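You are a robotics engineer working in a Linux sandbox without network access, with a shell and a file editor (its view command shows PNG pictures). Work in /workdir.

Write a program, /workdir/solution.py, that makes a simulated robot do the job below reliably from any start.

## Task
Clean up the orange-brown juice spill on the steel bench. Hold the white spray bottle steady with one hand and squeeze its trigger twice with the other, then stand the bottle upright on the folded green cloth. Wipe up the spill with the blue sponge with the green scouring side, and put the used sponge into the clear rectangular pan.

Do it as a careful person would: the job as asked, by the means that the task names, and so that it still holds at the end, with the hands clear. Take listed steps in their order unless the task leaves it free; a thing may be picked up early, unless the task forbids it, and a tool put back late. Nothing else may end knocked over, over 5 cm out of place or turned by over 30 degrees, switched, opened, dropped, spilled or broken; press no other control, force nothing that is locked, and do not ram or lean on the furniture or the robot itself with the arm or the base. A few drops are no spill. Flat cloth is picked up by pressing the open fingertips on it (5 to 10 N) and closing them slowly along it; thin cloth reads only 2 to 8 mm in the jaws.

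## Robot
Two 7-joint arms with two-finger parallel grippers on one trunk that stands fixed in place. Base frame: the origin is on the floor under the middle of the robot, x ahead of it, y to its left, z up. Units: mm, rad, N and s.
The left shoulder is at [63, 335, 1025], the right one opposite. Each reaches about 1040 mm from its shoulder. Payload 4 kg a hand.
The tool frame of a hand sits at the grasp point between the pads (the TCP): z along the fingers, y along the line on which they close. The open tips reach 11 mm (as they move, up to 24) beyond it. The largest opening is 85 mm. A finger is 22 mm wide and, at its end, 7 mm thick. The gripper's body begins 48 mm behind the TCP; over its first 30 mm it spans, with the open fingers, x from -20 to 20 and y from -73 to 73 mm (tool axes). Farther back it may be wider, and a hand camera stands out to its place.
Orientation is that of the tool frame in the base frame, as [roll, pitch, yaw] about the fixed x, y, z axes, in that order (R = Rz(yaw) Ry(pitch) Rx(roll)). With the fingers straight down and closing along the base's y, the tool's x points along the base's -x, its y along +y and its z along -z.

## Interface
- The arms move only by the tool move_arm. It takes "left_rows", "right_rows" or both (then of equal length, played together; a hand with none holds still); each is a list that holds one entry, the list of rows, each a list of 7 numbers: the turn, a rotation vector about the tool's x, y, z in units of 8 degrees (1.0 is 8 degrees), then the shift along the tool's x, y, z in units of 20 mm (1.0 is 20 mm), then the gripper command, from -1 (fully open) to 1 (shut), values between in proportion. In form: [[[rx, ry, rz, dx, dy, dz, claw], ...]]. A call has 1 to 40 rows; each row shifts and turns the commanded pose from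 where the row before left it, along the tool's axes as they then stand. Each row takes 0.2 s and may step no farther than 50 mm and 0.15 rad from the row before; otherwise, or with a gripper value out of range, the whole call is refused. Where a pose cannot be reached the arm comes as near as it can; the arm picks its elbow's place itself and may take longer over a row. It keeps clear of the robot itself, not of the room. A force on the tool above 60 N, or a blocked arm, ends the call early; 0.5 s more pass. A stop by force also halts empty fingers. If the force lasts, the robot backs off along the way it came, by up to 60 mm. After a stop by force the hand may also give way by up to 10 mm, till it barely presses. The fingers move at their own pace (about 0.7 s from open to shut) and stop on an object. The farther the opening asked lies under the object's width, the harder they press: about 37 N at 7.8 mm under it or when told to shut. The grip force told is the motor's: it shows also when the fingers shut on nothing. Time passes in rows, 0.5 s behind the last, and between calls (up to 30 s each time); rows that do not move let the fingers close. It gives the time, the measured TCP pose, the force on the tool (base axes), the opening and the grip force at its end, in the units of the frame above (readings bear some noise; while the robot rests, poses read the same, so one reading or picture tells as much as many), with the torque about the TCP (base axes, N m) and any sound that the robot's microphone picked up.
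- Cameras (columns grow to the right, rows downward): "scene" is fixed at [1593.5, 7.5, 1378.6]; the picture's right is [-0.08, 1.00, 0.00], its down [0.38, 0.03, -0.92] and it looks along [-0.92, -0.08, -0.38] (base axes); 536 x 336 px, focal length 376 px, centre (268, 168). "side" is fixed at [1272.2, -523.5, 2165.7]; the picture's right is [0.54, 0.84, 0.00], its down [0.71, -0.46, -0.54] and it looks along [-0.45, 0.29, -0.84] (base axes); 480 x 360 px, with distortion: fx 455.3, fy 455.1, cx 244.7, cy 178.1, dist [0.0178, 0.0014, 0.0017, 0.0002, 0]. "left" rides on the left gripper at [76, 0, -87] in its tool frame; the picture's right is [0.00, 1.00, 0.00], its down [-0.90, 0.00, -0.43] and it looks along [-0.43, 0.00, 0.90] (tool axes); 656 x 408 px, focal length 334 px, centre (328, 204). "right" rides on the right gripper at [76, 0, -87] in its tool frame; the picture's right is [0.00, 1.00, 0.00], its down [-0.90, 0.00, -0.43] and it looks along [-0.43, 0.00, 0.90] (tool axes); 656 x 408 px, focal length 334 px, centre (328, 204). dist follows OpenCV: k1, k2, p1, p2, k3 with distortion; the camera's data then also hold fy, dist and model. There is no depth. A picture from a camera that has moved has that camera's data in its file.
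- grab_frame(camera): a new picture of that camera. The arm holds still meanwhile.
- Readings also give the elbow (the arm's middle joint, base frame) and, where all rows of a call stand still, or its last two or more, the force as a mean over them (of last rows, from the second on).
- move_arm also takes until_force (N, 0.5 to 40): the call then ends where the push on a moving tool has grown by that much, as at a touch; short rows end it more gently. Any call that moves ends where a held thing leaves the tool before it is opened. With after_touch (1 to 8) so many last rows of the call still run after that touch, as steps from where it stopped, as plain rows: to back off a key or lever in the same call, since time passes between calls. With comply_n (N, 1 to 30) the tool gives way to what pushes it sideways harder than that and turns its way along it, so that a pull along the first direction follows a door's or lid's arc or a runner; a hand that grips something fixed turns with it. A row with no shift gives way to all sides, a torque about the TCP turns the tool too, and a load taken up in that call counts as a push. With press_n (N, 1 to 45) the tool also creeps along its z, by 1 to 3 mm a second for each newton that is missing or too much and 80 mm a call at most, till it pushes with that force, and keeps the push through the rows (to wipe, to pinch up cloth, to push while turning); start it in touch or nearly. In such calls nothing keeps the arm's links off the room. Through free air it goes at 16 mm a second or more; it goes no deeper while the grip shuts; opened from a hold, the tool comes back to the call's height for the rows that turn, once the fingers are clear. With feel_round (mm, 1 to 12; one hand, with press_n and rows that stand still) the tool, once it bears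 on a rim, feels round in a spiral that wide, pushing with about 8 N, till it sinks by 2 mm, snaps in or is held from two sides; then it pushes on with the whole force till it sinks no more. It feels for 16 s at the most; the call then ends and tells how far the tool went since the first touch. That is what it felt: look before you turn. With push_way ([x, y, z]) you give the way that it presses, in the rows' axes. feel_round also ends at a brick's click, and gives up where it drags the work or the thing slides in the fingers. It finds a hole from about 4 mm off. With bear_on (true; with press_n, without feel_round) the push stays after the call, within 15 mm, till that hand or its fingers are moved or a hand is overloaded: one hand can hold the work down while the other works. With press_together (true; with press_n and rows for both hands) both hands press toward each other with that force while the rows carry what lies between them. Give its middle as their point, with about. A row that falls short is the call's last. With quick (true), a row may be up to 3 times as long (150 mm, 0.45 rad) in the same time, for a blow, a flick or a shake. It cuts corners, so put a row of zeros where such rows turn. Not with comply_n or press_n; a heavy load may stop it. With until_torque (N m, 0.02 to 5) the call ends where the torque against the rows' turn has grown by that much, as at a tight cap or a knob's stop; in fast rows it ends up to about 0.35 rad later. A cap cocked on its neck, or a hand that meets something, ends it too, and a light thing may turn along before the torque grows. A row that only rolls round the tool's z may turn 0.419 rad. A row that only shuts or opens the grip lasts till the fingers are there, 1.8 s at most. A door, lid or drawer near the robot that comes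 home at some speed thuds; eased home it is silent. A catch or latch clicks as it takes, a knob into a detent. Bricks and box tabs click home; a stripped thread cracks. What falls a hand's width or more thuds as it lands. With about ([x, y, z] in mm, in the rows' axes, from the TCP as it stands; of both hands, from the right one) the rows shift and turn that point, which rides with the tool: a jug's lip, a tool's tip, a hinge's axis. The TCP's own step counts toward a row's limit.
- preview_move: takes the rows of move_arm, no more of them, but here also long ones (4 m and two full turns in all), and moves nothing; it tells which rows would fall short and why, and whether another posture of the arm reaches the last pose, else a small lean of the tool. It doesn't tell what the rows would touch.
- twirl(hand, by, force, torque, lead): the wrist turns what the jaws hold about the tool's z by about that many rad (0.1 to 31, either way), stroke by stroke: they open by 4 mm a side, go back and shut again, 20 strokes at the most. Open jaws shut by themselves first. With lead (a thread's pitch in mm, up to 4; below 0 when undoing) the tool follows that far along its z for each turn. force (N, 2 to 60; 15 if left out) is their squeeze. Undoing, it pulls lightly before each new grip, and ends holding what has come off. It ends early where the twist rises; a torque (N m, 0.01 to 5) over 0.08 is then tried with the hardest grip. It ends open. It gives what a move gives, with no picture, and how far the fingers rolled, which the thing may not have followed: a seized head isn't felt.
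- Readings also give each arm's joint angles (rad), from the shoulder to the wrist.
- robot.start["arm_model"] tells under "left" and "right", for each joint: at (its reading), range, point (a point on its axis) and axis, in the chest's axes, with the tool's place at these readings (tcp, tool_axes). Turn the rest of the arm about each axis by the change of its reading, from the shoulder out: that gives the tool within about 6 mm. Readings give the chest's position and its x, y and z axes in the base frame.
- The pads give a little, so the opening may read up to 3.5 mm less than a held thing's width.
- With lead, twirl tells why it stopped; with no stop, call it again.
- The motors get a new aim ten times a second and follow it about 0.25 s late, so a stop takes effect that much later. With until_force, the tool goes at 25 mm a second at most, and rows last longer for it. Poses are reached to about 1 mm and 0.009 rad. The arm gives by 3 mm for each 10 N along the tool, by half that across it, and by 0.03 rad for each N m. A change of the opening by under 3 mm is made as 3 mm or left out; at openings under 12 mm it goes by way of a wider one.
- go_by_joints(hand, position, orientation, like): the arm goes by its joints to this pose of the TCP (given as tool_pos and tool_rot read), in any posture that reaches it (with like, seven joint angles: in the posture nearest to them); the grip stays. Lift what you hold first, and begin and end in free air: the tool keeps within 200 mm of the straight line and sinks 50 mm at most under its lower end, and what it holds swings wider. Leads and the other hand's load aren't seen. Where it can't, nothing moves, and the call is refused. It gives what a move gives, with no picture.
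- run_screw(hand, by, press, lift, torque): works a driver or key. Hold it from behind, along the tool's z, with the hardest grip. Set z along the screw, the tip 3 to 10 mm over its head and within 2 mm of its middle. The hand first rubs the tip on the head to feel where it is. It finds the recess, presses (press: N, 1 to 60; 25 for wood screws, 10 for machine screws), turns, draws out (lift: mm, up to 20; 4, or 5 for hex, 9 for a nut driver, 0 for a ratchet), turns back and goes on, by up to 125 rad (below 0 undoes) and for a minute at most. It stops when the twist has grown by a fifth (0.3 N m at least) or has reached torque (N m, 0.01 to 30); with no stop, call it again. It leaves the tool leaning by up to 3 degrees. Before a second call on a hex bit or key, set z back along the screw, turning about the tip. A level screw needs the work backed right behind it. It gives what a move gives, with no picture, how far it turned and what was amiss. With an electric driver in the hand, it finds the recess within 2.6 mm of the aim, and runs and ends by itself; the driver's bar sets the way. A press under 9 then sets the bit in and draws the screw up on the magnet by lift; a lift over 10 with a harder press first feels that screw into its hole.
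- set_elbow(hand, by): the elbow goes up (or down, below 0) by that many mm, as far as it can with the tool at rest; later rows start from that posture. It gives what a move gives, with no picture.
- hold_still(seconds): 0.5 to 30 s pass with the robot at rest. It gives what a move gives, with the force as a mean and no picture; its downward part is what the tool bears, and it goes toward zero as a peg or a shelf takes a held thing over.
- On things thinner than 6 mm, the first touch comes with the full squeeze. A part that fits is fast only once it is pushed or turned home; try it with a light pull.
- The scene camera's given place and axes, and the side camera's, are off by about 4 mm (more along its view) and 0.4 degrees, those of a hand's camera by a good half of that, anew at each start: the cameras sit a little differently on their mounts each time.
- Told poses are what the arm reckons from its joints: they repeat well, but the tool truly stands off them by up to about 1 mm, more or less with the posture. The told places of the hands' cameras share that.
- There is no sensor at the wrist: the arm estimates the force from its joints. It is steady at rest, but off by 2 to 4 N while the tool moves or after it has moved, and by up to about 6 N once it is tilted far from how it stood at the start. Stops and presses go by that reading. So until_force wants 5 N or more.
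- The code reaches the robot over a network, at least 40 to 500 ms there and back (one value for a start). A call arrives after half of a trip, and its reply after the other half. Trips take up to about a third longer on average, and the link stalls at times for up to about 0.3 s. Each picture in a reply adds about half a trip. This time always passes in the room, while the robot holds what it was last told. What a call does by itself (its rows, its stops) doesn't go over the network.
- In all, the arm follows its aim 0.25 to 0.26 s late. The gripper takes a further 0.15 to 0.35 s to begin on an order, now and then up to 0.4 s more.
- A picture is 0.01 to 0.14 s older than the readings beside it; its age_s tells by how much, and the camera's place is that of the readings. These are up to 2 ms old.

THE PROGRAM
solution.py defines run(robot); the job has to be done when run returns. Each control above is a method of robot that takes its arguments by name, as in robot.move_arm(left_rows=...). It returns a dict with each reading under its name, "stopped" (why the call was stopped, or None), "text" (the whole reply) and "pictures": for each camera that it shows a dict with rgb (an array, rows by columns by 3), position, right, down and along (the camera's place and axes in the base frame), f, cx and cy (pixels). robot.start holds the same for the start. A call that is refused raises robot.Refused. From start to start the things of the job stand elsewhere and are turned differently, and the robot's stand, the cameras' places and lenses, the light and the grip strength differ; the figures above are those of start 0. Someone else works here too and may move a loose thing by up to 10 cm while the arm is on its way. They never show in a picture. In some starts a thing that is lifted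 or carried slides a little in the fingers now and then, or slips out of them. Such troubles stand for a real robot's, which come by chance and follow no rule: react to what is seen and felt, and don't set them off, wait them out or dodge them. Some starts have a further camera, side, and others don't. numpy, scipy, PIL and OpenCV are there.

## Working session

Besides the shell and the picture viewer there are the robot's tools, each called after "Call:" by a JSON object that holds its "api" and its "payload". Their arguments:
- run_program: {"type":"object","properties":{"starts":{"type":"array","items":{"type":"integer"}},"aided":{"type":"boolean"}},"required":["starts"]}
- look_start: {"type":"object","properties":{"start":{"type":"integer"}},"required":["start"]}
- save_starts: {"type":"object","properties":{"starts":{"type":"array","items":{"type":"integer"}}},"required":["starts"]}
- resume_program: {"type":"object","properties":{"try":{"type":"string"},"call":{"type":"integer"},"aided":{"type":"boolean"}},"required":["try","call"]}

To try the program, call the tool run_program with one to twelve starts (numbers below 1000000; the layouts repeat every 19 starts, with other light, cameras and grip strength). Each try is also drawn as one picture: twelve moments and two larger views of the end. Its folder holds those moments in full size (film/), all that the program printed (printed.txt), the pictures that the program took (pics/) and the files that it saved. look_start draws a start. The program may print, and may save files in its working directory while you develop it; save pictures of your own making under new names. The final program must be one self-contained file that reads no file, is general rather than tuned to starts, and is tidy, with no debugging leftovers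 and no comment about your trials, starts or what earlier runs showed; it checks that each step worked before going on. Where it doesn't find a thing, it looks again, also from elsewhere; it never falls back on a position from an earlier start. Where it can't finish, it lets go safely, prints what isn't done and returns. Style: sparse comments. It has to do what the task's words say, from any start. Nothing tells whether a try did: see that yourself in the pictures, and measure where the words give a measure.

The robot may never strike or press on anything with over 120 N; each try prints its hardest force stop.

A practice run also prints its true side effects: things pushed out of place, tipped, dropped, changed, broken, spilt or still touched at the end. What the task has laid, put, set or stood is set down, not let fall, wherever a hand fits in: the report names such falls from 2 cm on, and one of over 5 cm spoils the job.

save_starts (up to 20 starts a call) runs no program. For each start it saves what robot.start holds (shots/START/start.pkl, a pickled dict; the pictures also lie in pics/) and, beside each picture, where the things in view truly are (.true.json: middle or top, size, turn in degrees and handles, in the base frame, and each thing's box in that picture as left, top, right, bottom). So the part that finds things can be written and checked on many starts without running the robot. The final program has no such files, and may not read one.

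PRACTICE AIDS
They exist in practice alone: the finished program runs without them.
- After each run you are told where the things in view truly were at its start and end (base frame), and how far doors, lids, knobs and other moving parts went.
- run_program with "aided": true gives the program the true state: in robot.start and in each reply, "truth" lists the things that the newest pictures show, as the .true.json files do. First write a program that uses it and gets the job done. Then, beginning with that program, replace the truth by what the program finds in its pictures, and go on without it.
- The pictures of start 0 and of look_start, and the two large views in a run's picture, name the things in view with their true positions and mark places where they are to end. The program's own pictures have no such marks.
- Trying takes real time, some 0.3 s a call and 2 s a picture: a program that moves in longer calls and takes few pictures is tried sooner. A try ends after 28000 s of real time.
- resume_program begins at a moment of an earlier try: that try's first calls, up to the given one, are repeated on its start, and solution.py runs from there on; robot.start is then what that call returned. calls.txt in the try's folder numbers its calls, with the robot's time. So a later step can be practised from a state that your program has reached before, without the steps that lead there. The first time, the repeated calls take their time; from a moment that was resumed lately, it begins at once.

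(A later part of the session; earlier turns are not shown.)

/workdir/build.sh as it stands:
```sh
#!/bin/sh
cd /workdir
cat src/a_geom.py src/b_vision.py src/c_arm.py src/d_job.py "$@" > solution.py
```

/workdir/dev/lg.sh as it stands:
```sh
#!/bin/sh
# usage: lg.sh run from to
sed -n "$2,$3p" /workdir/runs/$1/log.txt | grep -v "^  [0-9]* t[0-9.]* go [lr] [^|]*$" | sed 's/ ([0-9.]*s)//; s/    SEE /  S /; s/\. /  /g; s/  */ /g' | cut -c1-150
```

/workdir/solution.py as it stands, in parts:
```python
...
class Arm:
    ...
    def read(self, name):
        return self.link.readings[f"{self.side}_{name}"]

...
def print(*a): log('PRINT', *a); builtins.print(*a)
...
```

Call:
{"api": "run_program", "payload": {"starts": [24,4,6,12,17,16], "aided": true}}

```text
start 24: the program ran to its end; ended at 333 s after 148 calls; force stops 0; side effects: none; picture: runs/051_start24/film.png
truly, at the start (base frame, mm): spray bottle middle [732.0, 436.0, 935.0], turned -52.0 degrees; spray bottle trigger middle [709.0, 465.0, 1025.0], turned to -0.0 degrees (shut 0.0, open 20.0); folded cleaning cloth middle [687.0, 639.0, 810.0], turned 80.0 degrees; sponge middle [654.0, 169.0, 816.0]; returns pan middle [685.0, -480.0, 850.0], turned 36.0 degrees
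truly, at the end (base frame, mm): spray bottle middle [689.0, 639.0, 955.0], turned 149.0 degrees; spray bottle trigger middle [721.0, 620.0, 1045.0], turned to -0.0 degrees (shut 0.0, open 20.0); folded cleaning cloth middle [687.0, 639.0, 810.0], turned 80.0 degrees; sponge middle [690.0, -482.0, 820.0]; returns pan middle [685.0, -480.0, 850.0], turned 36.0 degrees; tub lid middle [925.0, -300.0, 885.0], turned -90.0 degrees
truly, parts that move: spray bottle trigger turns from 0 (shut) to 20 (open) degrees: -0 at the start, -0 to 20 on the way, -0 at the end; sealer switch turns from -22 (shut) to 22 (open) degrees: -22 at the start, -22 to -22 on the way, -22 at the end; thermometer button slides from 0 (shut) to 3 (open) mm: -0 at the start, -0 to -0 on the way, -0 at the end; printer switch turns from -22 (shut) to 22 (open) degrees: -22 at the start, -22 to -22 on the way, -22 at the end; print button slides from 0 (shut) to 3 (open) mm: -0 at the start, -0 to -0 on the way, -0 at the end; deli scale tare button slides from 0 (shut) to 2 (open) mm: -0 at the start, -0 to -0 on the way, -0 at the end
The job is done.

start 4: the program ran to its end; ended at 394 s after 184 calls; force stops 0; side effects: none; picture: runs/051_start4/film.png
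truly, at the start (base frame, mm): spray bottle middle [628.0, -21.0, 935.0], turned -60.0 degrees; spray bottle trigger middle [609.0, 11.0, 1025.0], turned to -0.0 degrees (shut 0.0, open 20.0); folded cleaning cloth middle [693.0, 552.0, 810.0], turned 119.0 degrees; sponge middle [794.0, 29.0, 816.0]; returns pan middle [702.0, -556.0, 850.0], turned -165.0 degrees
truly, at the end (base frame, mm): spray bottle middle [694.0, 550.0, 955.0], turned 135.0 degrees; spray bottle trigger middle [721.0, 525.0, 1045.0], turned to -0.0 degrees (shut 0.0, open 20.0); folded cleaning cloth middle [693.0, 552.0, 810.0], turned 119.0 degrees; sponge middle [704.0, -557.0, 820.0]; returns pan middle [702.0, -556.0, 850.0], turned -165.0 degrees; tub lid middle [925.0, -350.0, 885.0], turned -90.0 degrees; expired brined feta tub middle [925.0, -350.0, 843.0], turned -90.0 degrees
truly, parts that move: spray bottle trigger turns from 0 (shut) to 20 (open) degrees: -0 at the start, -0 to 20 on the way, -0 at the end; deli scale tare button slides from 0 (shut) to 2 (open) mm: -0 at the start, -0 to -0 on the way, -0 at the end; thermometer button slides from 0 (shut) to 3 (open) mm: -0 at the start, -0 to -0 on the way, -0 at the end; sealer switch turns from -22 (shut) to 22 (open) degrees: -22 at the start, -22 to -22 on the way, -22 at the end; printer switch turns from -22 (shut) to 22 (open) degrees: -22 at the start, -22 to -22 on the way, -22 at the end; print button slides from 0 (shut) to 3 (open) mm: -0 at the start, -0 to -0 on the way, -0 at the end; shopping basket right handle turns from 90 (shut) to -12 (open) degrees: 90 at the start, 90 to 90 on the way, 90 at the end; printer lid turns from 0 (shut) to 80 (open) degrees: -0 at the start, -0 to -0 on the way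, -0 at the end
Trouble: the bottle is not in the hand.
The job is done.

start 6: the program ran to its end; ended at 310 s after 129 calls; force stops 0; side effects: none; picture: runs/051_start6/film.png
truly, at the start (base frame, mm): spray bottle middle [656.0, 220.0, 935.0], turned -30.0 degrees; spray bottle trigger middle [624.0, 238.0, 1025.0], turned to -0.0 degrees (shut 0.0, open 20.0); folded cleaning cloth middle [725.0, 437.0, 810.0], turned 101.0 degrees; sponge middle [720.0, -81.0, 816.0]; returns pan middle [743.0, -568.0, 850.0], turned -72.0 degrees
truly, at the end (base frame, mm): spray bottle middle [727.0, 435.0, 955.0], turned 133.0 degrees; spray bottle trigger middle [752.0, 408.0, 1045.0], turned to -0.0 degrees (shut 0.0, open 20.0); folded cleaning cloth middle [725.0, 437.0, 810.0], turned 101.0 degrees; sponge middle [743.0, -568.0, 820.0]; returns pan middle [743.0, -568.0, 850.0], turned -72.0 degrees; tub lid middle [925.0, -400.0, 885.0], turned -90.0 degrees; expired brined feta tub middle [925.0, -400.0, 843.0], turned -90.0 degrees; probe thermometer middle [935.0, -136.0, 809.0], turned -90.0 degrees; thermometer button middle [935.0, -57.0, 819.0], slid to -0.0 (shut 0.0, open 3.0)
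truly, parts that move: spray bottle trigger turns from 0 (shut) to 20 (open) degrees: -0 at the start, -0 to 20 on the way, -0 at the end; sealer switch turns from -22 (shut) to 22 (open) degrees: -22 at the start, -22 to -22 on the way, -22 at the end; thermometer button slides from 0 (shut) to 3 (open) mm: -0 at the start, -0 to -0 on the way, -0 at the end; printer switch turns from -22 (shut) to 22 (open) degrees: -22 at the start, -22 to -22 on the way, -22 at the end; print button slides from 0 (shut) to 3 (open) mm: -0 at the start, -0 to -0 on the way, -0 at the end; deli scale tare button slides from 0 (shut) to 2 (open) mm: -0 at the start, -0 to -0 on the way, -0 at the end
The job is done.

start 12: the program ran to its end; ended at 278 s after 128 calls; force stops 0; side effects: none; picture: runs/051_start12/film.png
truly, at the start (base frame, mm): spray bottle middle [727.0, 185.0, 935.0], turned -64.0 degrees; spray bottle trigger middle [711.0, 218.0, 1025.0], turned to -0.0 degrees (shut 0.0, open 20.0); folded cleaning cloth middle [739.0, 473.0, 810.0], turned -22.0 degrees; sponge middle [755.0, 51.0, 816.0]; returns pan middle [653.0, -509.0, 850.0], turned -107.0 degrees
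truly, at the end (base frame, mm): spray bottle middle [742.0, 474.0, 955.0], turned 135.0 degrees; spray bottle trigger middle [767.0, 448.0, 1045.0], turned to -0.0 degrees (shut 0.0, open 20.0); folded cleaning cloth middle [739.0, 473.0, 810.0], turned -22.0 degrees; sponge middle [657.0, -505.0, 820.0]; returns pan middle [653.0, -509.0, 850.0], turned -107.0 degrees
truly, parts that move: spray bottle trigger turns from 0 (shut) to 20 (open) degrees: -0 at the start, -0 to 20 on the way, -0 at the end; thermometer button slides from 0 (shut) to 3 (open) mm: -0 at the start, -0 to -0 on the way, -0 at the end; sealer switch turns from -22 (shut) to 22 (open) degrees: -22 at the start, -22 to -22 on the way, -22 at the end; printer switch turns from -22 (shut) to 22 (open) degrees: -22 at the start, -22 to -22 on the way, -22 at the end; print button slides from 0 (shut) to 3 (open) mm: -0 at the start, -0 to -0 on the way, -0 at the end; deli scale tare button slides from 0 (shut) to 2 (open) mm: -0 at the start, -0 to -0 on the way, -0 at the end
The job is done.

start 17: the program ran to its end; ended at 265 s after 127 calls; force stops 0; side effects: none; picture: runs/051_start17/film.png
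truly, at the start (base frame, mm): spray bottle middle [750.0, 147.0, 935.0], turned 26.0 degrees; spray bottle trigger middle [717.0, 130.0, 1025.0], turned to -0.0 degrees (shut 0.0, open 20.0); folded cleaning cloth middle [706.0, 317.0, 810.0], turned -4.0 degrees; sponge middle [863.0, -15.0, 816.0]; returns pan middle [767.0, -427.0, 850.0], turned -89.0 degrees
truly, at the end (base frame, mm): spray bottle middle [711.0, 310.0, 955.0], turned 119.0 degrees; spray bottle trigger middle [729.0, 278.0, 1045.0], turned to -0.0 degrees (shut 0.0, open 20.0); folded cleaning cloth middle [706.0, 317.0, 810.0], turned -4.0 degrees; sponge middle [765.0, -432.0, 820.0]; returns pan middle [765.0, -428.0, 850.0], turned -90.0 degrees; thermometer button middle [985.0, -7.0, 819.0], slid to -0.0 (shut 0.0, open 3.0); probe thermometer middle [985.0, -86.0, 809.0], turned -90.0 degrees
truly, parts that move: spray bottle trigger turns from 0 (shut) to 20 (open) degrees: -0 at the start, -0 to 20 on the way, -0 at the end; thermometer button slides from 0 (shut) to 3 (open) mm: -0 at the start, -0 to -0 on the way, -0 at the end; printer switch turns from -22 (shut) to 22 (open) degrees: -22 at the start, -22 to -22 on the way, -22 at the end; sealer switch turns from -22 (shut) to 22 (open) degrees: -22 at the start, -22 to -22 on the way, -22 at the end; print button slides from 0 (shut) to 3 (open) mm: -0 at the start, -0 to -0 on the way, -0 at the end; deli scale tare button slides from 0 (shut) to 2 (open) mm: -0 at the start, -0 to -0 on the way, -0 at the end; printer lid turns from 0 (shut) to 80 (open) degrees: -0 at the start, -0 to -0 on the way, -0 at the end
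The job is done.

start 16: the program ran to its end; ended at 269 s after 125 calls; force stops 0; side effects: none; picture: runs/051_start16/film.png
truly, at the start (base frame, mm): spray bottle middle [610.0, 162.0, 935.0], turned -22.0 degrees; spray bottle trigger middle [576.0, 175.0, 1025.0], turned to -0.0 degrees (shut 0.0, open 20.0); folded cleaning cloth middle [653.0, 515.0, 810.0], turned 22.0 degrees; sponge middle [734.0, 8.0, 816.0]; returns pan middle [672.0, -438.0, 850.0], turned 29.0 degrees
truly, at the end (base frame, mm): spray bottle middle [655.0, 513.0, 955.0], turned 135.0 degrees; spray bottle trigger middle [681.0, 486.0, 1045.0], turned to -0.0 degrees (shut 0.0, open 20.0); folded cleaning cloth middle [653.0, 515.0, 810.0], turned 22.0 degrees; sponge middle [672.0, -440.0, 820.0]; returns pan middle [672.0, -438.0, 850.0], turned 29.0 degrees; thermometer button middle [885.0, -57.0, 819.0], slid to -0.0 (shut 0.0, open 3.0); probe thermometer middle [885.0, -136.0, 809.0], turned -90.0 degrees
truly, parts that move: spray bottle trigger turns from 0 (shut) to 20 (open) degrees: -0 at the start, -0 to 20 on the way, -0 at the end; thermometer button slides from 0 (shut) to 3 (open) mm: -0 at the start, -0 to -0 on the way, -0 at the end; sealer switch turns from -22 (shut) to 22 (open) degrees: -22 at the start, -22 to -22 on the way, -22 at the end; printer switch turns from -22 (shut) to 22 (open) degrees: -22 at the start, -22 to -22 on the way, -22 at the end; print button slides from 0 (shut) to 3 (open) mm: -0 at the start, -0 to -0 on the way, -0 at the end; deli scale tare button slides from 0 (shut) to 2 (open) mm: -0 at the start, -0 to -0 on the way, -0 at the end
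The job is done.
```

```bash
cd /workdir && n=$(grep -n "PRINT" runs/051_start4/log.txt | head -1 | cut -d: -f1); dev/lg.sh 051_start4 20 $((n+8)); echo; dev/lg.sh 051_start17 20 44; grep -n "> stand_bottle" -A16 runs/051_start17/log.txt | cut -c1-150
```

```text
> take right bottle
 13 t37.2 mo1 r [ 470 -380 1200] F[-2 1 -2] w48.3 g0.1 
 S refind_bottle bottle v[4, 5] q0.50 at [629 -23.5 800 ] 120 err 1.2 0.5
 S refit_bottle bottle v[0, 1, 2, 3, 4, 5] q0.48 at [630 -23.5 800 ] 122 err 1.7 2.5
 20 t53.0 mo9 r [ 608 -120 982] F[ 0 2 -2] w48.3 g0.1 
 S refind_bottle bottle v[6, 7] q0.51 at [629 -24.5 800 ] 118 err 2.2 -1.5
 S refit_bottle bottle v[0, 1, 2, 3, 4, 5, 6, 7] q0.48 at [630 -23.5 800 ] 121 err 1.7 1.5
 23 t55.6 mo7 r [630 -24 990] F[-1 0 -3] w48.3 g0.1 
 24 t56.8 mo1 r [630 -24 990] F[-1 2 -2] w30.1 g25.8 
 25 t58.8 mo7 r [ 631 -24 1039] F[ 1 2 -12] w30.1 g25.5 | bottle [629 -21 984] y-60 t0 lev1377 
> shift_to right
 26 t67.5 mo40 r [ 682 106 1039] F[ -2 -1 -10] w30.1 g25.4 | bottle [683 109 984] y-136 t0 lev1625 
> set_down right
 27 t71.3 mo16 r [682 106 990] F[-3 0 -4] w30.1 g25.4 | bottle [683 109 935] y-136 t0 lev1644 row 16 (right hand): TOUCH
> let_go right
 28 t73.0 mo1 r [682 106 990] F[-2 -1 0] w44.8 g0.1 
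 29 t75.7 mo11 r [581 106 985] F[-1 1 -3] w44.8 g0.1 
 30 t77.3 mo1 r [581 106 984] F[-1 0 -1] w0.0 g21.9 
 31 t78.9 mo1 r [581 106 984] F[-1 0 -1] w84.8 g0.1 
 32 t80.9 mo7 r [ 541 106 1102] F[ 0 0 -2] w84.8 g0.1 
 S refind_bottle bottle v[8, 9] q0.55 at [680.9 105.6 800 ] 41 err 2.6 -2.9
 S refit_bottle bottle v[8, 9] q0.55 at [680.9 105.6 800 ] 41 err 2.6 -2.9
> plan_spraying
 plan cost 4.2
 39 t96.6 mo1 r [ 470 -380 1200] F[ 1 3 -3] w84.8 g0.0 
> take left bottle
 40 t98.2 mo1 l [ 470 380 1200] F[ 2 -4 1] w85.1 g0.1 
 S refind_bottle bottle v[10, 11] q0.40 at [679.4 103.1 800 ] 42 err 5.5 -1.5
 S refit_bottle bottle v[8, 9, 10, 11] q0.48 at [680.9 105.1 800 ] 43 err 3.1 -1.4
 47 t116.6 mo9 l [600 31 924] F[ 2 -2 1] w85.1 g0.0 
 S refind_bottle bottle v[12, 13] q0.48 at [684.9 108.6 800 ] 50 err 3.0 6.5
 S refit_bottle bottle v[8, 9, 10, 11, 12, 13] q0.46 at [680.9 105.1 800 ] 43 err 3.1 -0.9
 50 t120.3 mo7 l [672 96 900] F[ 2 -1 0] w85.1 g0.1 
 51 t122.3 mo1 l [673 97 902] F[1 1 2] w56.0 g30.7 | bottle [685 108 935] y-137 t0 
 52 t124.3 mo7 l [672 96 950] F[ 1 0 -8] w56.0 g30.4 | bottle [684 107 983] y-137 t0 lev1562 
> spray
 53 t133.2 mo40 l [692 219 954] F[ 2 -3 -6] w56.0 g30.9 | bottle [706 209 987] y143 t0 lev1269 
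 54 t141.7 mo40 l [705 242 965] F[ 1 -3 -8] w56.0 g30.4 | bottle [708 210 985] y95 t31 lev1600 
 55 t143.7 mo7 l [707 219 968] F[ 1 -2 -8] w56.0 g30.3 | bottle [710 184 980] y96 t45 lev1603 
 56 t144.5 mo1 r [ 470 -380 1200] F[ 0 1 -2] w84.8 g0.0 
 !! refused go_by_joints was refused: it found no way there; nothing moved
 S refit_bottle bottle v[14] q0.73 LYING centre [710.2 184 980.7] true [710.0, 184.0, 980.0] axis -85 up [0.01, 0.71]
 64 t160.6 mo5 r [ 626 121 1020] F[-3 0 -2] w84.8 g0.1 
 S refit_bottle bottle v[15] q0.76 LYING centre [710.1 184.3 981.2] true [710.0, 184.0, 980.0] axis -85 up [0.01, 0.71]
 66 t162.9 mo7 r [ 714 131 1022] F[-3 -1 -1] w84.8 g0.1 
> squeeze
 67 t167.7 mo12 r [ 712 133 1023] F[-4 4 -1] w48.6 g29.9 heard: click 
 68 t169.3 mo1 r [ 712 132 1024] F[-2 -1 -2] w75.5 g0.1 | bottle [710 185 981] y95 t44 
> squeeze
 69 t174.1 mo12 r [ 710 136 1025] F[-7 1 -1] w48.0 g29.1 heard: click 
 70 t175.3 mo1 r [ 712 133 1024] F[-2 0 -3] w76.2 g0.0 | bottle [710 185 982] y95 t43 
 71 t176.4 mo1 r [ 713 133 1023] F[-2 0 -3] w84.8 g0.1 
 72 t178.2 mo6 r [ 624 122 1021] F[-2 0 -2] w84.8 g0.1 
 73 t179.0 mo1 r [ 624 125 1024] F[-3 -1 -3] w85.1 g0.1 
 74 t180.2 mo3 r [ 544 117 1023] F[-1 0 -2] w84.8 g0.1 
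 S refit_bottle bottle v[16] q0.73 LYING centre [710.2 185.3 981.6] true [710.0, 185.0, 981.0] axis -85 up [0.0, 0.73]
> stand_bottle
 76 t184.5 mo22 l [702 274 961] F[ 2 -3 2] w45.4 g0.0 | bottle [701 287 935] y95 t0 lev1613 row 17 (left hand): the held thing left the tool
 77 t185.9 ho r [ 544 117 1023] F[-2 -1 -2] w84.8 g0.0 
PRINT Trouble: the bottle is not in the hand.
> free_hands
 78 t187.3 mo1 l [702 274 961] F[ 1 -4 1] w85.1 g0.0 
 79 t189.8 mo10 l [ 693 374 1078] F[ 2 -5 1] w85.1 g0.1 
 80 t190.6 mo1 r [ 544 117 1023] F[-2 -1 -2] w84.8 g0.2 
 81 t193.4 mo11 r [ 434 107 1093] F[-1 0 -2] w84.8 g0.1 
> survey

 12 t36.2 mo1 l [ 470 380 1199] F[ 0 1 -1] w48.4 g0.2 
 S refind_bottle bottle v[4, 5] q0.55 at [750.5 148.5 800 ] -152 err 1.2 2.5
 S refit_bottle bottle v[0, 1, 2, 3, 4, 5] q0.51 at [750.5 147 800 ] -152 err 1.1 2.5
 19 t52.0 mo9 l [702 235 983] F[ 0 -2 -1] w48.4 g0.0 
 S refind_bottle bottle v[6, 7] q0.56 at [752 147 800.] -154 err 0.9 0.5
 S refit_bottle bottle v[0, 1, 2, 3, 4, 5, 6, 7] q0.52 at [750.5 148 800 ] -151 err 0.9 3.0
 22 t54.7 mo7 l [751 148 989] F[ 0 -1 -3] w48.4 g0.1 
 23 t56.1 mo1 l [751 149 990] F[ 1 1 -1] w30.4 g37.2 
 24 t58.1 mo7 l [ 751 148 1039] F[-1 -1 -9] w30.4 g36.5 | bottle [749 146 983] y26 t0 lev1526 
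> shift_to left
 25 t67.1 mo38 l [ 770 147 1040] F[ 0 0 -11] w30.4 g37.0 | bottle [772 145 985] y102 t0 lev1532 
> set_down left
 26 t71.0 mo16 l [769 147 990] F[-1 2 -7] w30.4 g37.0 | bottle [771 145 935] y102 t0 lev1555 row 16 (left hand): TOUCH
> let_go left
 27 t73.3 mo1 l [769 147 989] F[ 0 0 -3] w44.4 g0.2 
 28 t76.1 mo11 l [671 120 986] F[ 0 0 -3] w44.4 g0.1 
 29 t77.5 mo1 l [671 120 985] F[ 0 1 -3] w0.0 g34.5 
 30 t79.1 mo1 l [671 120 985] F[ 0 1 -3] w85.2 g0.0 
 31 t81.1 mo7 l [ 634 110 1103] F[ 0 1 -3] w85.2 g0.1 
 S refind_bottle bottle v[8, 9] q0.59 at [768.3 146.8 800 ] -78 err 1.5 -0.3
 S refit_bottle bottle v[8, 9] q0.59 at [768.3 146.8 800 ] -78 err 1.5 -0.3
89:> stand_bottle
90-  72 t166.8 mo22 l [669 278 959] F[ 0 -1 -8] w56.0 g44.2 | bottle [672 264 992] y104 t0 lev1411 
91-  73 t169.1 mo8 l [699 324 953] F[ 1 -2 -9] w56.0 g43.7 | bottle [705 313 986] y119 t0 lev1397 
92-  74 t173.8 go r [ 484  214 1287] F[-1  1 -1] w85.2 g0.1 
93-  75 t178.5 go r [ 554  -15 1220] F[-4 -1 -1] w85.2 g0.0 
94-    SEE refit_bottle bottle v[17] q0.68 at [704.4 314.2 849.9] -60 err 0.9 0.6 (0.0s)
95-    SEE find_cloth cloth v[18] q0.73 at [709. 313. 800.] 84 err 5.0 -2.0 (0.1s)
96-  78 t180.0 mo2 l [704 322 944] F[ 0  0 -8] w56.0 g44.3 | bottle [710 311 978] y119 t0 lev1412 
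97-> set_down left
98-  79 t182.3 mo8 l [704 322 922] F[ 0 -2 -6] w56.0 g43.9 | bottle [710 310 955] y119 t0 lev1413 row 8 (left hand): TOUCH
99-> let_go left
100-  80 t184.0 mo1 l [704 322 922] F[-1  0 -1] w85.2 g0.1 
101-  81 t187.4 mo14 l [ 636  439 1080] F[-1 -2 -1] w85.2 g0.0 
102-    SEE refind_bottle bottle v[19, 20] q0.55 at [708.9 311.2 820. ] -61 err 1.3 0.2 (0.0s)
103-    SEE refit_bottle bottle v[19, 20] q0.55 at [708.9 311.2 820. ] -61 err 1.3 0.2 (0.0s)
104-    SEE find_cloth cloth v[21, 22] q0.73 at [701. 318. 800.] 88 err 5.1 2.5 (0.1s)
105-  86 t193.1 go r [ 586 -278 1326] F[-4  0  2] w85.2 g0.1 
```

```bash
cd /workdir && ./build.sh && cp solution.py /tmp/solution_052.py && rm -rf /tmp/src_052 && cp -r src /tmp/src_052 && python3 -m py_compile solution.py && tail -4 solution.py && grep -n "open(\|pickle\|truth\|log(" solution.py; grep -n "#" solution.py | grep -v -- "# -----" | cut -c1-150; python3 - <<'E'
import ast,re
s=open('/workdir/solution.py').read(); t=ast.parse(s)
names=set()
for n in ast.walk(t):
    if isinstance(n,(ast.FunctionDef,ast.ClassDef)): names.add(n.name)
for n in t.body:
    if isinstance(n,ast.Assign):
        for x in ast.walk(n.targets[0]):
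            if isinstance(x,ast.Name): names.add(x.id)
print('unused:',[n for n in names if len(re.findall(r'\b'+n+r'\b',s))<2])
E
```

```text
def run(robot):
    Job(robot).work()
244:        self.log_grey = np.log(rgb.mean(2) + 20)
123:# Each thing's frame lies in the middle of its underside; the bottle's x points along its nozzle.
124:SPONGE = (48, 33, 32)           # half length, half width, height
128:PAN_BANDS = [(100, (79.5, 73, 30), 10, 0.65), (1, (62.5, 55.5, 20), 8, 0.35)]      # level, outline, half width, share
182:# Edges of an open finger's pad in the tool frame, with y counted from the pad's face.
690:    MOST_LEVERAGE = 1760        # at which the shoulder still lifts the full bottle
813:        self.held = self.hold = self.width = None       # what it holds, its pose in the tool frame, its width
995:CARRY = 50                      # a carried thing's height over the bench: it clears the sponge and the cloth
996:SKIM = 6                        # drawn by its neck, the bottle tips unless the hand bears most of its weight
998:NECK = tool(0, 0, 189, 0, -3)           # tips up, so that the collar cannot slide off the fingers
999:SPONGE_GRIP, SPONGE_FREE = 48, 73       # openings
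1002:# The openings to come in and to grip with, and the widths of a good hold.
1003:# Jaws told to shut all the way would shoot the bottle out if it slid.
1080:        self.body_grips = [(0, self.left, BEHIND), (3, self.left, STEEP), (4, self.right, BEHIND),      # with ranks
1083:        self.views, self.bottle_views = [], []      # of the last survey; of the bottle where it now stands
1136:            found = [(score + 0.08 * (max(gap(pose, near)) < 10), pose)]       # in its old place it needs less proof
1161:            if "bottle" in found and lies(found["bottle"]):       # it may hide things until it stands again
unused: ['run']
```

Call:
{"api": "run_program", "payload": {"starts": [122,123,124,125,126,127,128,129,130,131]}}

```text
start 122: the program ran to its end; ended at 277 s after 124 calls; force stops 0; side effects: none; picture: runs/052_start122/film.png
truly, at the start (base frame, mm): spray bottle middle [586.0, 164.0, 935.0], turned 174.0 degrees; spray bottle trigger middle [622.0, 160.0, 1025.0], turned to -0.0 degrees (shut 0.0, open 20.0); folded cleaning cloth middle [684.0, 352.0, 810.0], turned 89.0 degrees; sponge middle [757.0, -74.0, 816.0]; returns pan middle [643.0, -420.0, 850.0], turned -72.0 degrees
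truly, at the end (base frame, mm): spray bottle middle [686.0, 351.0, 955.0], turned 135.0 degrees; spray bottle trigger middle [712.0, 326.0, 1045.0], turned to -0.0 degrees (shut 0.0, open 20.0); folded cleaning cloth middle [684.0, 352.0, 810.0], turned 89.0 degrees; sponge middle [645.0, -423.0, 820.0]; returns pan middle [643.0, -420.0, 850.0], turned -72.0 degrees; thermometer button middle [885.0, -57.0, 819.0], slid to -0.0 (shut 0.0, open 3.0)
truly, parts that move: spray bottle trigger turns from 0 (shut) to 20 (open) degrees: -0 at the start, -0 to 20 on the way, -0 at the end; thermometer button slides from 0 (shut) to 3 (open) mm: -0 at the start, -0 to -0 on the way, -0 at the end; sealer switch turns from -22 (shut) to 22 (open) degrees: -22 at the start, -22 to -22 on the way, -22 at the end; printer switch turns from -22 (shut) to 22 (open) degrees: -22 at the start, -22 to -22 on the way, -22 at the end; print button slides from 0 (shut) to 3 (open) mm: -0 at the start, -0 to -0 on the way, -0 at the end; printer lid turns from 0 (shut) to 80 (open) degrees: -0 at the start, -0 to -0 on the way, -0 at the end; deli scale tare button slides from 0 (shut) to 2 (open) mm: -0 at the start, -0 to -0 on the way, -0 at the end
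The job is done.

start 123: the program ran to its end; ended at 294 s after 122 calls; force stops 0; side effects: none; picture: runs/052_start123/film.png
truly, at the start (base frame, mm): spray bottle middle [590.0, 172.0, 935.0], turned -159.0 degrees; spray bottle trigger middle [624.0, 185.0, 1025.0], turned to -0.0 degrees (shut 0.0, open 20.0); folded cleaning cloth middle [657.0, 541.0, 810.0], turned 53.0 degrees; sponge middle [621.0, -8.0, 816.0]; returns pan middle [650.0, -383.0, 850.0], turned -108.0 degrees
truly, at the end (base frame, mm): spray bottle middle [659.0, 539.0, 955.0], turned 150.0 degrees; spray bottle trigger middle [691.0, 521.0, 1045.0], turned to -0.0 degrees (shut 0.0, open 20.0); folded cleaning cloth middle [657.0, 541.0, 810.0], turned 53.0 degrees; sponge middle [652.0, -384.0, 820.0]; returns pan middle [650.0, -383.0, 850.0], turned -108.0 degrees; thermometer button middle [885.0, -7.0, 819.0], slid to -0.0 (shut 0.0, open 3.0)
truly, parts that move: spray bottle trigger turns from 0 (shut) to 20 (open) degrees: -0 at the start, -0 to 20 on the way, -0 at the end; thermometer button slides from 0 (shut) to 3 (open) mm: -0 at the start, -0 to -0 on the way, -0 at the end; sealer switch turns from -22 (shut) to 22 (open) degrees: -22 at the start, -22 to -22 on the way, -22 at the end; deli scale tare button slides from 0 (shut) to 2 (open) mm: -0 at the start, -0 to -0 on the way, -0 at the end; print button slides from 0 (shut) to 3 (open) mm: -0 at the start, -0 to -0 on the way, -0 at the end; printer switch turns from -22 (shut) to 22 (open) degrees: -22 at the start, -22 to -22 on the way, -22 at the end
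The job is done.

start 124: the program ran to its end; ended at 353 s after 149 calls; force stops 0; side effects: none; picture: runs/052_start124/film.png
truly, at the start (base frame, mm): spray bottle middle [905.0, -2.0, 935.0], turned -113.0 degrees; spray bottle trigger middle [919.0, 32.0, 1025.0], turned to -0.0 degrees (shut 0.0, open 20.0); folded cleaning cloth middle [735.0, 324.0, 810.0], turned -89.0 degrees; sponge middle [709.0, 83.0, 816.0]; returns pan middle [731.0, -378.0, 850.0], turned 118.0 degrees
truly, at the end (base frame, mm): spray bottle middle [737.0, 323.0, 955.0], turned 136.0 degrees; spray bottle trigger middle [763.0, 297.0, 1045.0], turned to -0.0 degrees (shut 0.0, open 20.0); folded cleaning cloth middle [735.0, 324.0, 810.0], turned -89.0 degrees; sponge middle [735.0, -374.0, 820.0]; returns pan middle [731.0, -378.0, 850.0], turned 118.0 degrees
truly, parts that move: spray bottle trigger turns from 0 (shut) to 20 (open) degrees: -0 at the start, -0 to 20 on the way, -0 at the end; thermometer button slides from 0 (shut) to 3 (open) mm: -0 at the start, -0 to -0 on the way, -0 at the end; print button slides from 0 (shut) to 3 (open) mm: -0 at the start, -0 to -0 on the way, -0 at the end; printer switch turns from -22 (shut) to 22 (open) degrees: -22 at the start, -22 to -22 on the way, -22 at the end; deli scale tare button slides from 0 (shut) to 2 (open) mm: -0 at the start, -0 to -0 on the way, -0 at the end; printer lid turns from 0 (shut) to 80 (open) degrees: -0 at the start, -0 to -0 on the way, -0 at the end; sealer switch turns from -22 (shut) to 22 (open) degrees: -22 at the start, -22 to -22 on the way, -22 at the end
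Trouble: the right hand did not arrive: it fell short.
Trouble: the bottle is not where it was.
The job is done.

start 125: the program ran to its end; ended at 215 s after 100 calls; force stops 0; side effects: none; picture: runs/052_start125/film.png
truly, at the start (base frame, mm): spray bottle middle [624.0, 105.0, 935.0], turned 123.0 degrees; spray bottle trigger middle [645.0, 74.0, 1025.0], turned to -0.0 degrees (shut 0.0, open 20.0); folded cleaning cloth middle [667.0, 572.0, 810.0], turned -161.0 degrees; sponge middle [770.0, 5.0, 816.0]; returns pan middle [720.0, -409.0, 850.0], turned 91.0 degrees
truly, at the end (base frame, mm): spray bottle middle [670.0, 568.0, 955.0], turned 136.0 degrees; spray bottle trigger middle [696.0, 542.0, 1045.0], turned to -0.0 degrees (shut 0.0, open 20.0); folded cleaning cloth middle [667.0, 572.0, 810.0], turned -161.0 degrees; sponge middle [725.0, -410.0, 820.0]; returns pan middle [720.0, -409.0, 850.0], turned 91.0 degrees; thermometer button middle [885.0, -7.0, 819.0], slid to -0.0 (shut 0.0, open 3.0); probe thermometer middle [885.0, -86.0, 809.0], turned -90.0 degrees
truly, parts that move: spray bottle trigger turns from 0 (shut) to 20 (open) degrees: -0 at the start, -0 to 20 on the way, -0 at the end; thermometer button slides from 0 (shut) to 3 (open) mm: -0 at the start, -0 to -0 on the way, -0 at the end; sealer switch turns from -22 (shut) to 22 (open) degrees: -22 at the start, -22 to -22 on the way, -22 at the end; printer switch turns from -22 (shut) to 22 (open) degrees: -22 at the start, -22 to -22 on the way, -22 at the end; print button slides from 0 (shut) to 3 (open) mm: -0 at the start, -0 to -0 on the way, -0 at the end; printer lid turns from 0 (shut) to 80 (open) degrees: -0 at the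 start, -0 to -0 on the way, -0 at the end; deli scale tare button slides from 0 (shut) to 2 (open) mm: -0 at the start, -0 to -0 on the way, -0 at the end
The job is done.

start 126: the program ran to its end; ended at 303 s after 147 calls; force stops 0; side effects: none; picture: runs/052_start126/film.png
truly, at the start (base frame, mm): spray bottle middle [727.0, 185.0, 935.0], turned -64.0 degrees; spray bottle trigger middle [711.0, 218.0, 1025.0], turned to -0.0 degrees (shut 0.0, open 20.0); folded cleaning cloth middle [739.0, 473.0, 810.0], turned -22.0 degrees; sponge middle [755.0, 51.0, 816.0]; returns pan middle [653.0, -509.0, 850.0], turned -107.0 degrees
truly, at the end (base frame, mm): spray bottle middle [740.0, 473.0, 955.0], turned 136.0 degrees; spray bottle trigger middle [766.0, 448.0, 1045.0], turned to -0.0 degrees (shut 0.0, open 20.0); folded cleaning cloth middle [739.0, 473.0, 810.0], turned -22.0 degrees; sponge middle [657.0, -507.0, 820.0]; returns pan middle [653.0, -509.0, 850.0], turned -107.0 degrees
truly, parts that move: spray bottle trigger turns from 0 (shut) to 20 (open) degrees: -0 at the start, -0 to 20 on the way, -0 at the end; thermometer button slides from 0 (shut) to 3 (open) mm: -0 at the start, -0 to -0 on the way, -0 at the end; sealer switch turns from -22 (shut) to 22 (open) degrees: -22 at the start, -22 to -22 on the way, -22 at the end; printer switch turns from -22 (shut) to 22 (open) degrees: -22 at the start, -22 to -22 on the way, -22 at the end; print button slides from 0 (shut) to 3 (open) mm: -0 at the start, -0 to -0 on the way, -0 at the end; deli scale tare button slides from 0 (shut) to 2 (open) mm: -0 at the start, -0 to -0 on the way, -0 at the end
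Taking it again: the bottle is not in the hand.
The job is done.

start 127: the program ran to its end; ended at 286 s after 130 calls; force stops 0; side effects: none; picture: runs/052_start127/film.png
truly, at the start (base frame, mm): spray bottle middle [683.0, 76.0, 935.0], turned 161.0 degrees; spray bottle trigger middle [718.0, 65.0, 1025.0], turned to -0.0 degrees (shut 0.0, open 20.0); folded cleaning cloth middle [712.0, 431.0, 810.0], turned -9.0 degrees; sponge middle [626.0, -132.0, 816.0]; returns pan middle [663.0, -397.0, 850.0], turned 25.0 degrees
truly, at the end (base frame, mm): spray bottle middle [717.0, 425.0, 955.0], turned 150.0 degrees; spray bottle trigger middle [749.0, 406.0, 1045.0], turned to -0.0 degrees (shut 0.0, open 20.0); folded cleaning cloth middle [712.0, 431.0, 810.0], turned -9.0 degrees; sponge middle [664.0, -397.0, 820.0]; returns pan middle [663.0, -397.0, 850.0], turned 25.0 degrees
truly, parts that move: spray bottle trigger turns from 0 (shut) to 20 (open) degrees: -0 at the start, -0 to 20 on the way, -0 at the end; thermometer button slides from 0 (shut) to 3 (open) mm: -0 at the start, -0 to -0 on the way, -0 at the end; sealer switch turns from -22 (shut) to 22 (open) degrees: -22 at the start, -22 to -22 on the way, -22 at the end; printer switch turns from -22 (shut) to 22 (open) degrees: -22 at the start, -22 to -22 on the way, -22 at the end; print button slides from 0 (shut) to 3 (open) mm: -0 at the start, -0 to -0 on the way, -0 at the end; deli scale tare button slides from 0 (shut) to 2 (open) mm: -0 at the start, -0 to -0 on the way, -0 at the end
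Trouble: the bottle is not in the hand.
The job is done.

start 128: the program ran to its end; ended at 260 s after 120 calls; force stops 0; side effects: none; picture: runs/052_start128/film.png
truly, at the start (base frame, mm): spray bottle middle [690.0, 60.0, 935.0], turned 122.0 degrees; spray bottle trigger middle [710.0, 29.0, 1025.0], turned to -0.0 degrees (shut 0.0, open 20.0); folded cleaning cloth middle [752.0, 441.0, 810.0], turned -166.0 degrees; sponge middle [831.0, 124.0, 816.0]; returns pan middle [719.0, -328.0, 850.0], turned 5.0 degrees
truly, at the end (base frame, mm): spray bottle middle [756.0, 435.0, 955.0], turned 135.0 degrees; spray bottle trigger middle [782.0, 409.0, 1045.0], turned to -0.0 degrees (shut 0.0, open 20.0); folded cleaning cloth middle [752.0, 441.0, 810.0], turned -166.0 degrees; sponge middle [723.0, -332.0, 820.0]; returns pan middle [719.0, -328.0, 850.0], turned 5.0 degrees
truly, parts that move: spray bottle trigger turns from 0 (shut) to 20 (open) degrees: -0 at the start, -0 to 20 on the way, -0 at the end; thermometer button slides from 0 (shut) to 3 (open) mm: -0 at the start, -0 to -0 on the way, -0 at the end; sealer switch turns from -22 (shut) to 22 (open) degrees: -22 at the start, -22 to -22 on the way, -22 at the end; printer switch turns from -22 (shut) to 22 (open) degrees: -22 at the start, -22 to -22 on the way, -22 at the end; print button slides from 0 (shut) to 3 (open) mm: -0 at the start, -0 to -0 on the way, -0 at the end; deli scale tare button slides from 0 (shut) to 2 (open) mm: -0 at the start, -0 to -0 on the way, -0 at the end
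The job is done.

start 129: the program ran to its end; ended at 256 s after 96 calls; force stops 0; side effects: none; picture: runs/052_start129/film.png
truly, at the start (base frame, mm): spray bottle middle [698.0, -25.0, 935.0], turned -148.0 degrees; spray bottle trigger middle [729.0, -5.0, 1025.0], turned to -0.0 degrees (shut 0.0, open 20.0); folded cleaning cloth middle [662.0, 345.0, 810.0], turned 107.0 degrees; sponge middle [629.0, -174.0, 816.0]; returns pan middle [759.0, -346.0, 850.0], turned -9.0 degrees
truly, at the end (base frame, mm): spray bottle middle [664.0, 345.0, 955.0], turned 134.0 degrees; spray bottle trigger middle [689.0, 319.0, 1045.0], turned to -0.0 degrees (shut 0.0, open 20.0); folded cleaning cloth middle [662.0, 345.0, 810.0], turned 107.0 degrees; sponge middle [760.0, -346.0, 820.0]; returns pan middle [759.0, -346.0, 850.0], turned -9.0 degrees; thermometer button middle [935.0, -7.0, 819.0], slid to -0.0 (shut 0.0, open 3.0); probe thermometer middle [935.0, -86.0, 809.0], turned -90.0 degrees; fresh cut alpine reserve wedge middle [932.0, 169.0, 816.0], turned 100.0 degrees
truly, parts that move: spray bottle trigger turns from 0 (shut) to 20 (open) degrees: -0 at the start, -0 to 20 on the way, -0 at the end; thermometer button slides from 0 (shut) to 3 (open) mm: -0 at the start, -0 to -0 on the way, -0 at the end; printer switch turns from -22 (shut) to 22 (open) degrees: -22 at the start, -22 to -22 on the way, -22 at the end; sealer switch turns from -22 (shut) to 22 (open) degrees: -22 at the start, -22 to -22 on the way, -22 at the end; deli scale tare button slides from 0 (shut) to 2 (open) mm: -0 at the start, -0 to -0 on the way, -0 at the end; print button slides from 0 (shut) to 3 (open) mm: -0 at the start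, -0 to -0 on the way, -0 at the end
The job is done.

start 130: the program ran to its end; ended at 432 s after 191 calls; force stops 0; side effects: none; picture: runs/052_start130/film.png
truly, at the start (base frame, mm): spray bottle middle [610.0, 162.0, 935.0], turned -22.0 degrees; spray bottle trigger middle [576.0, 175.0, 1025.0], turned to -0.0 degrees (shut 0.0, open 20.0); folded cleaning cloth middle [653.0, 515.0, 810.0], turned 22.0 degrees; sponge middle [734.0, 8.0, 816.0]; returns pan middle [672.0, -438.0, 850.0], turned 29.0 degrees
truly, at the end (base frame, mm): spray bottle middle [656.0, 514.0, 955.0], turned 136.0 degrees; spray bottle trigger middle [683.0, 488.0, 1045.0], turned to -0.0 degrees (shut 0.0, open 20.0); folded cleaning cloth middle [653.0, 515.0, 810.0], turned 22.0 degrees; sponge middle [671.0, -442.0, 820.0]; returns pan middle [672.0, -438.0, 850.0], turned 29.0 degrees; thermometer button middle [885.0, -57.0, 819.0], slid to -0.0 (shut 0.0, open 3.0); probe thermometer middle [885.0, -136.0, 809.0], turned -90.0 degrees
truly, parts that move: spray bottle trigger turns from 0 (shut) to 20 (open) degrees: -0 at the start, -0 to 20 on the way, -0 at the end; thermometer button slides from 0 (shut) to 3 (open) mm: -0 at the start, -0 to -0 on the way, -0 at the end; sealer switch turns from -22 (shut) to 22 (open) degrees: -22 at the start, -22 to -22 on the way, -22 at the end; printer switch turns from -22 (shut) to 22 (open) degrees: -22 at the start, -22 to -22 on the way, -22 at the end; print button slides from 0 (shut) to 3 (open) mm: -0 at the start, -0 to -0 on the way, -0 at the end; deli scale tare button slides from 0 (shut) to 2 (open) mm: -0 at the start, -0 to -0 on the way, -0 at the end
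Taking it again: the bottle is not in the hand.
Trouble: the bottle is not in the hand.
Trouble: the bottle is not in the hand.
The job is done.

start 131: the program ran to its end; ended at 254 s after 125 calls; force stops 0; side effects: none; picture: runs/052_start131/film.png
truly, at the start (base frame, mm): spray bottle middle [750.0, 147.0, 935.0], turned 26.0 degrees; spray bottle trigger middle [717.0, 131.0, 1025.0], turned to -0.0 degrees (shut 0.0, open 20.0); folded cleaning cloth middle [706.0, 317.0, 810.0], turned -4.0 degrees; sponge middle [863.0, -15.0, 816.0]; returns pan middle [767.0, -427.0, 850.0], turned -89.0 degrees
truly, at the end (base frame, mm): spray bottle middle [707.0, 310.0, 955.0], turned 122.0 degrees; spray bottle trigger middle [726.0, 278.0, 1045.0], turned to -0.0 degrees (shut 0.0, open 20.0); folded cleaning cloth middle [706.0, 317.0, 810.0], turned -4.0 degrees; sponge middle [770.0, -429.0, 820.0]; returns pan middle [767.0, -427.0, 850.0], turned -89.0 degrees; thermometer button middle [985.0, -7.0, 819.0], slid to -0.0 (shut 0.0, open 3.0); probe thermometer middle [985.0, -86.0, 809.0], turned -90.0 degrees
truly, parts that move: spray bottle trigger turns from 0 (shut) to 20 (open) degrees: -0 at the start, -0 to 20 on the way, -0 at the end; thermometer button slides from 0 (shut) to 3 (open) mm: -0 at the start, -0 to -0 on the way, -0 at the end; printer switch turns from -22 (shut) to 22 (open) degrees: -22 at the start, -22 to -22 on the way, -22 at the end; sealer switch turns from -22 (shut) to 22 (open) degrees: -22 at the start, -22 to -22 on the way, -22 at the end; print button slides from 0 (shut) to 3 (open) mm: -0 at the start, -0 to -0 on the way, -0 at the end; deli scale tare button slides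 from 0 (shut) to 2 (open) mm: -0 at the start, -0 to -0 on the way, -0 at the end; printer lid turns from 0 (shut) to 80 (open) degrees: -0 at the start, -0 to -0 on the way, -0 at the end
The job is done.
```

```bash
cd /workdir && cat dev/ends.py; python3 dev/ends.py 052; sed -n 10,45p runs/052_start124/calls.txt | tr '\n' ';'
```

```text
import sys,glob,cv2,numpy as np
T=[]
for d in sorted(glob.glob(f'runs/{sys.argv[1]}_start*')):
    f=sorted(glob.glob(d+'/film/*.png')); p=[cv2.resize(cv2.imread(x),(440,276),interpolation=cv2.INTER_AREA) for x in(f[0],f[-1])]
    im=np.hstack(p); cv2.putText(im,d.split('start')[1],(4,20),0,0.7,(0,0,255),2); T.append(im)
if len(T)%2: T.append(T[0]*0)
cv2.imwrite('dev/m1.png',np.vstack([np.hstack(T[i:i+2]) for i in range(0,len(T),2)]))
10 26.7 s grab_frame;11 33.5 s move_arm;12 35.5 s move_arm;13 39.8 s go_by_joints;14 40.1 s grab_frame;15 40.6 s grab_frame;16 44.6 s move_arm;17 44.9 s grab_frame;18 45.4 s grab_frame;19 49.0 s move_arm;20 50.0 s move_arm;21 51.0 s move_arm;22 54.0 s move_arm;23 57.5 s move_arm;24 61.1 s move_arm;25 63.3 s move_arm;26 63.6 s grab_frame;27 64.1 s grab_frame;28 67.9 s move_arm;29 71.4 s move_arm;30 71.7 s grab_frame;31 72.1 s grab_frame;32 78.7 s move_arm;33 80.4 s move_arm;34 85.0 s go_by_joints;35 85.2 s grab_frame;36 85.7 s grab_frame;37 89.8 s move_arm;38 90.1 s grab_frame;39 90.5 s grab_frame;40 94.4 s move_arm;41 96.6 s move_arm;42 97.6 s move_arm;43 105.7 s move_arm;44 107.2 s move_arm;45 108.5 s move_arm;
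```

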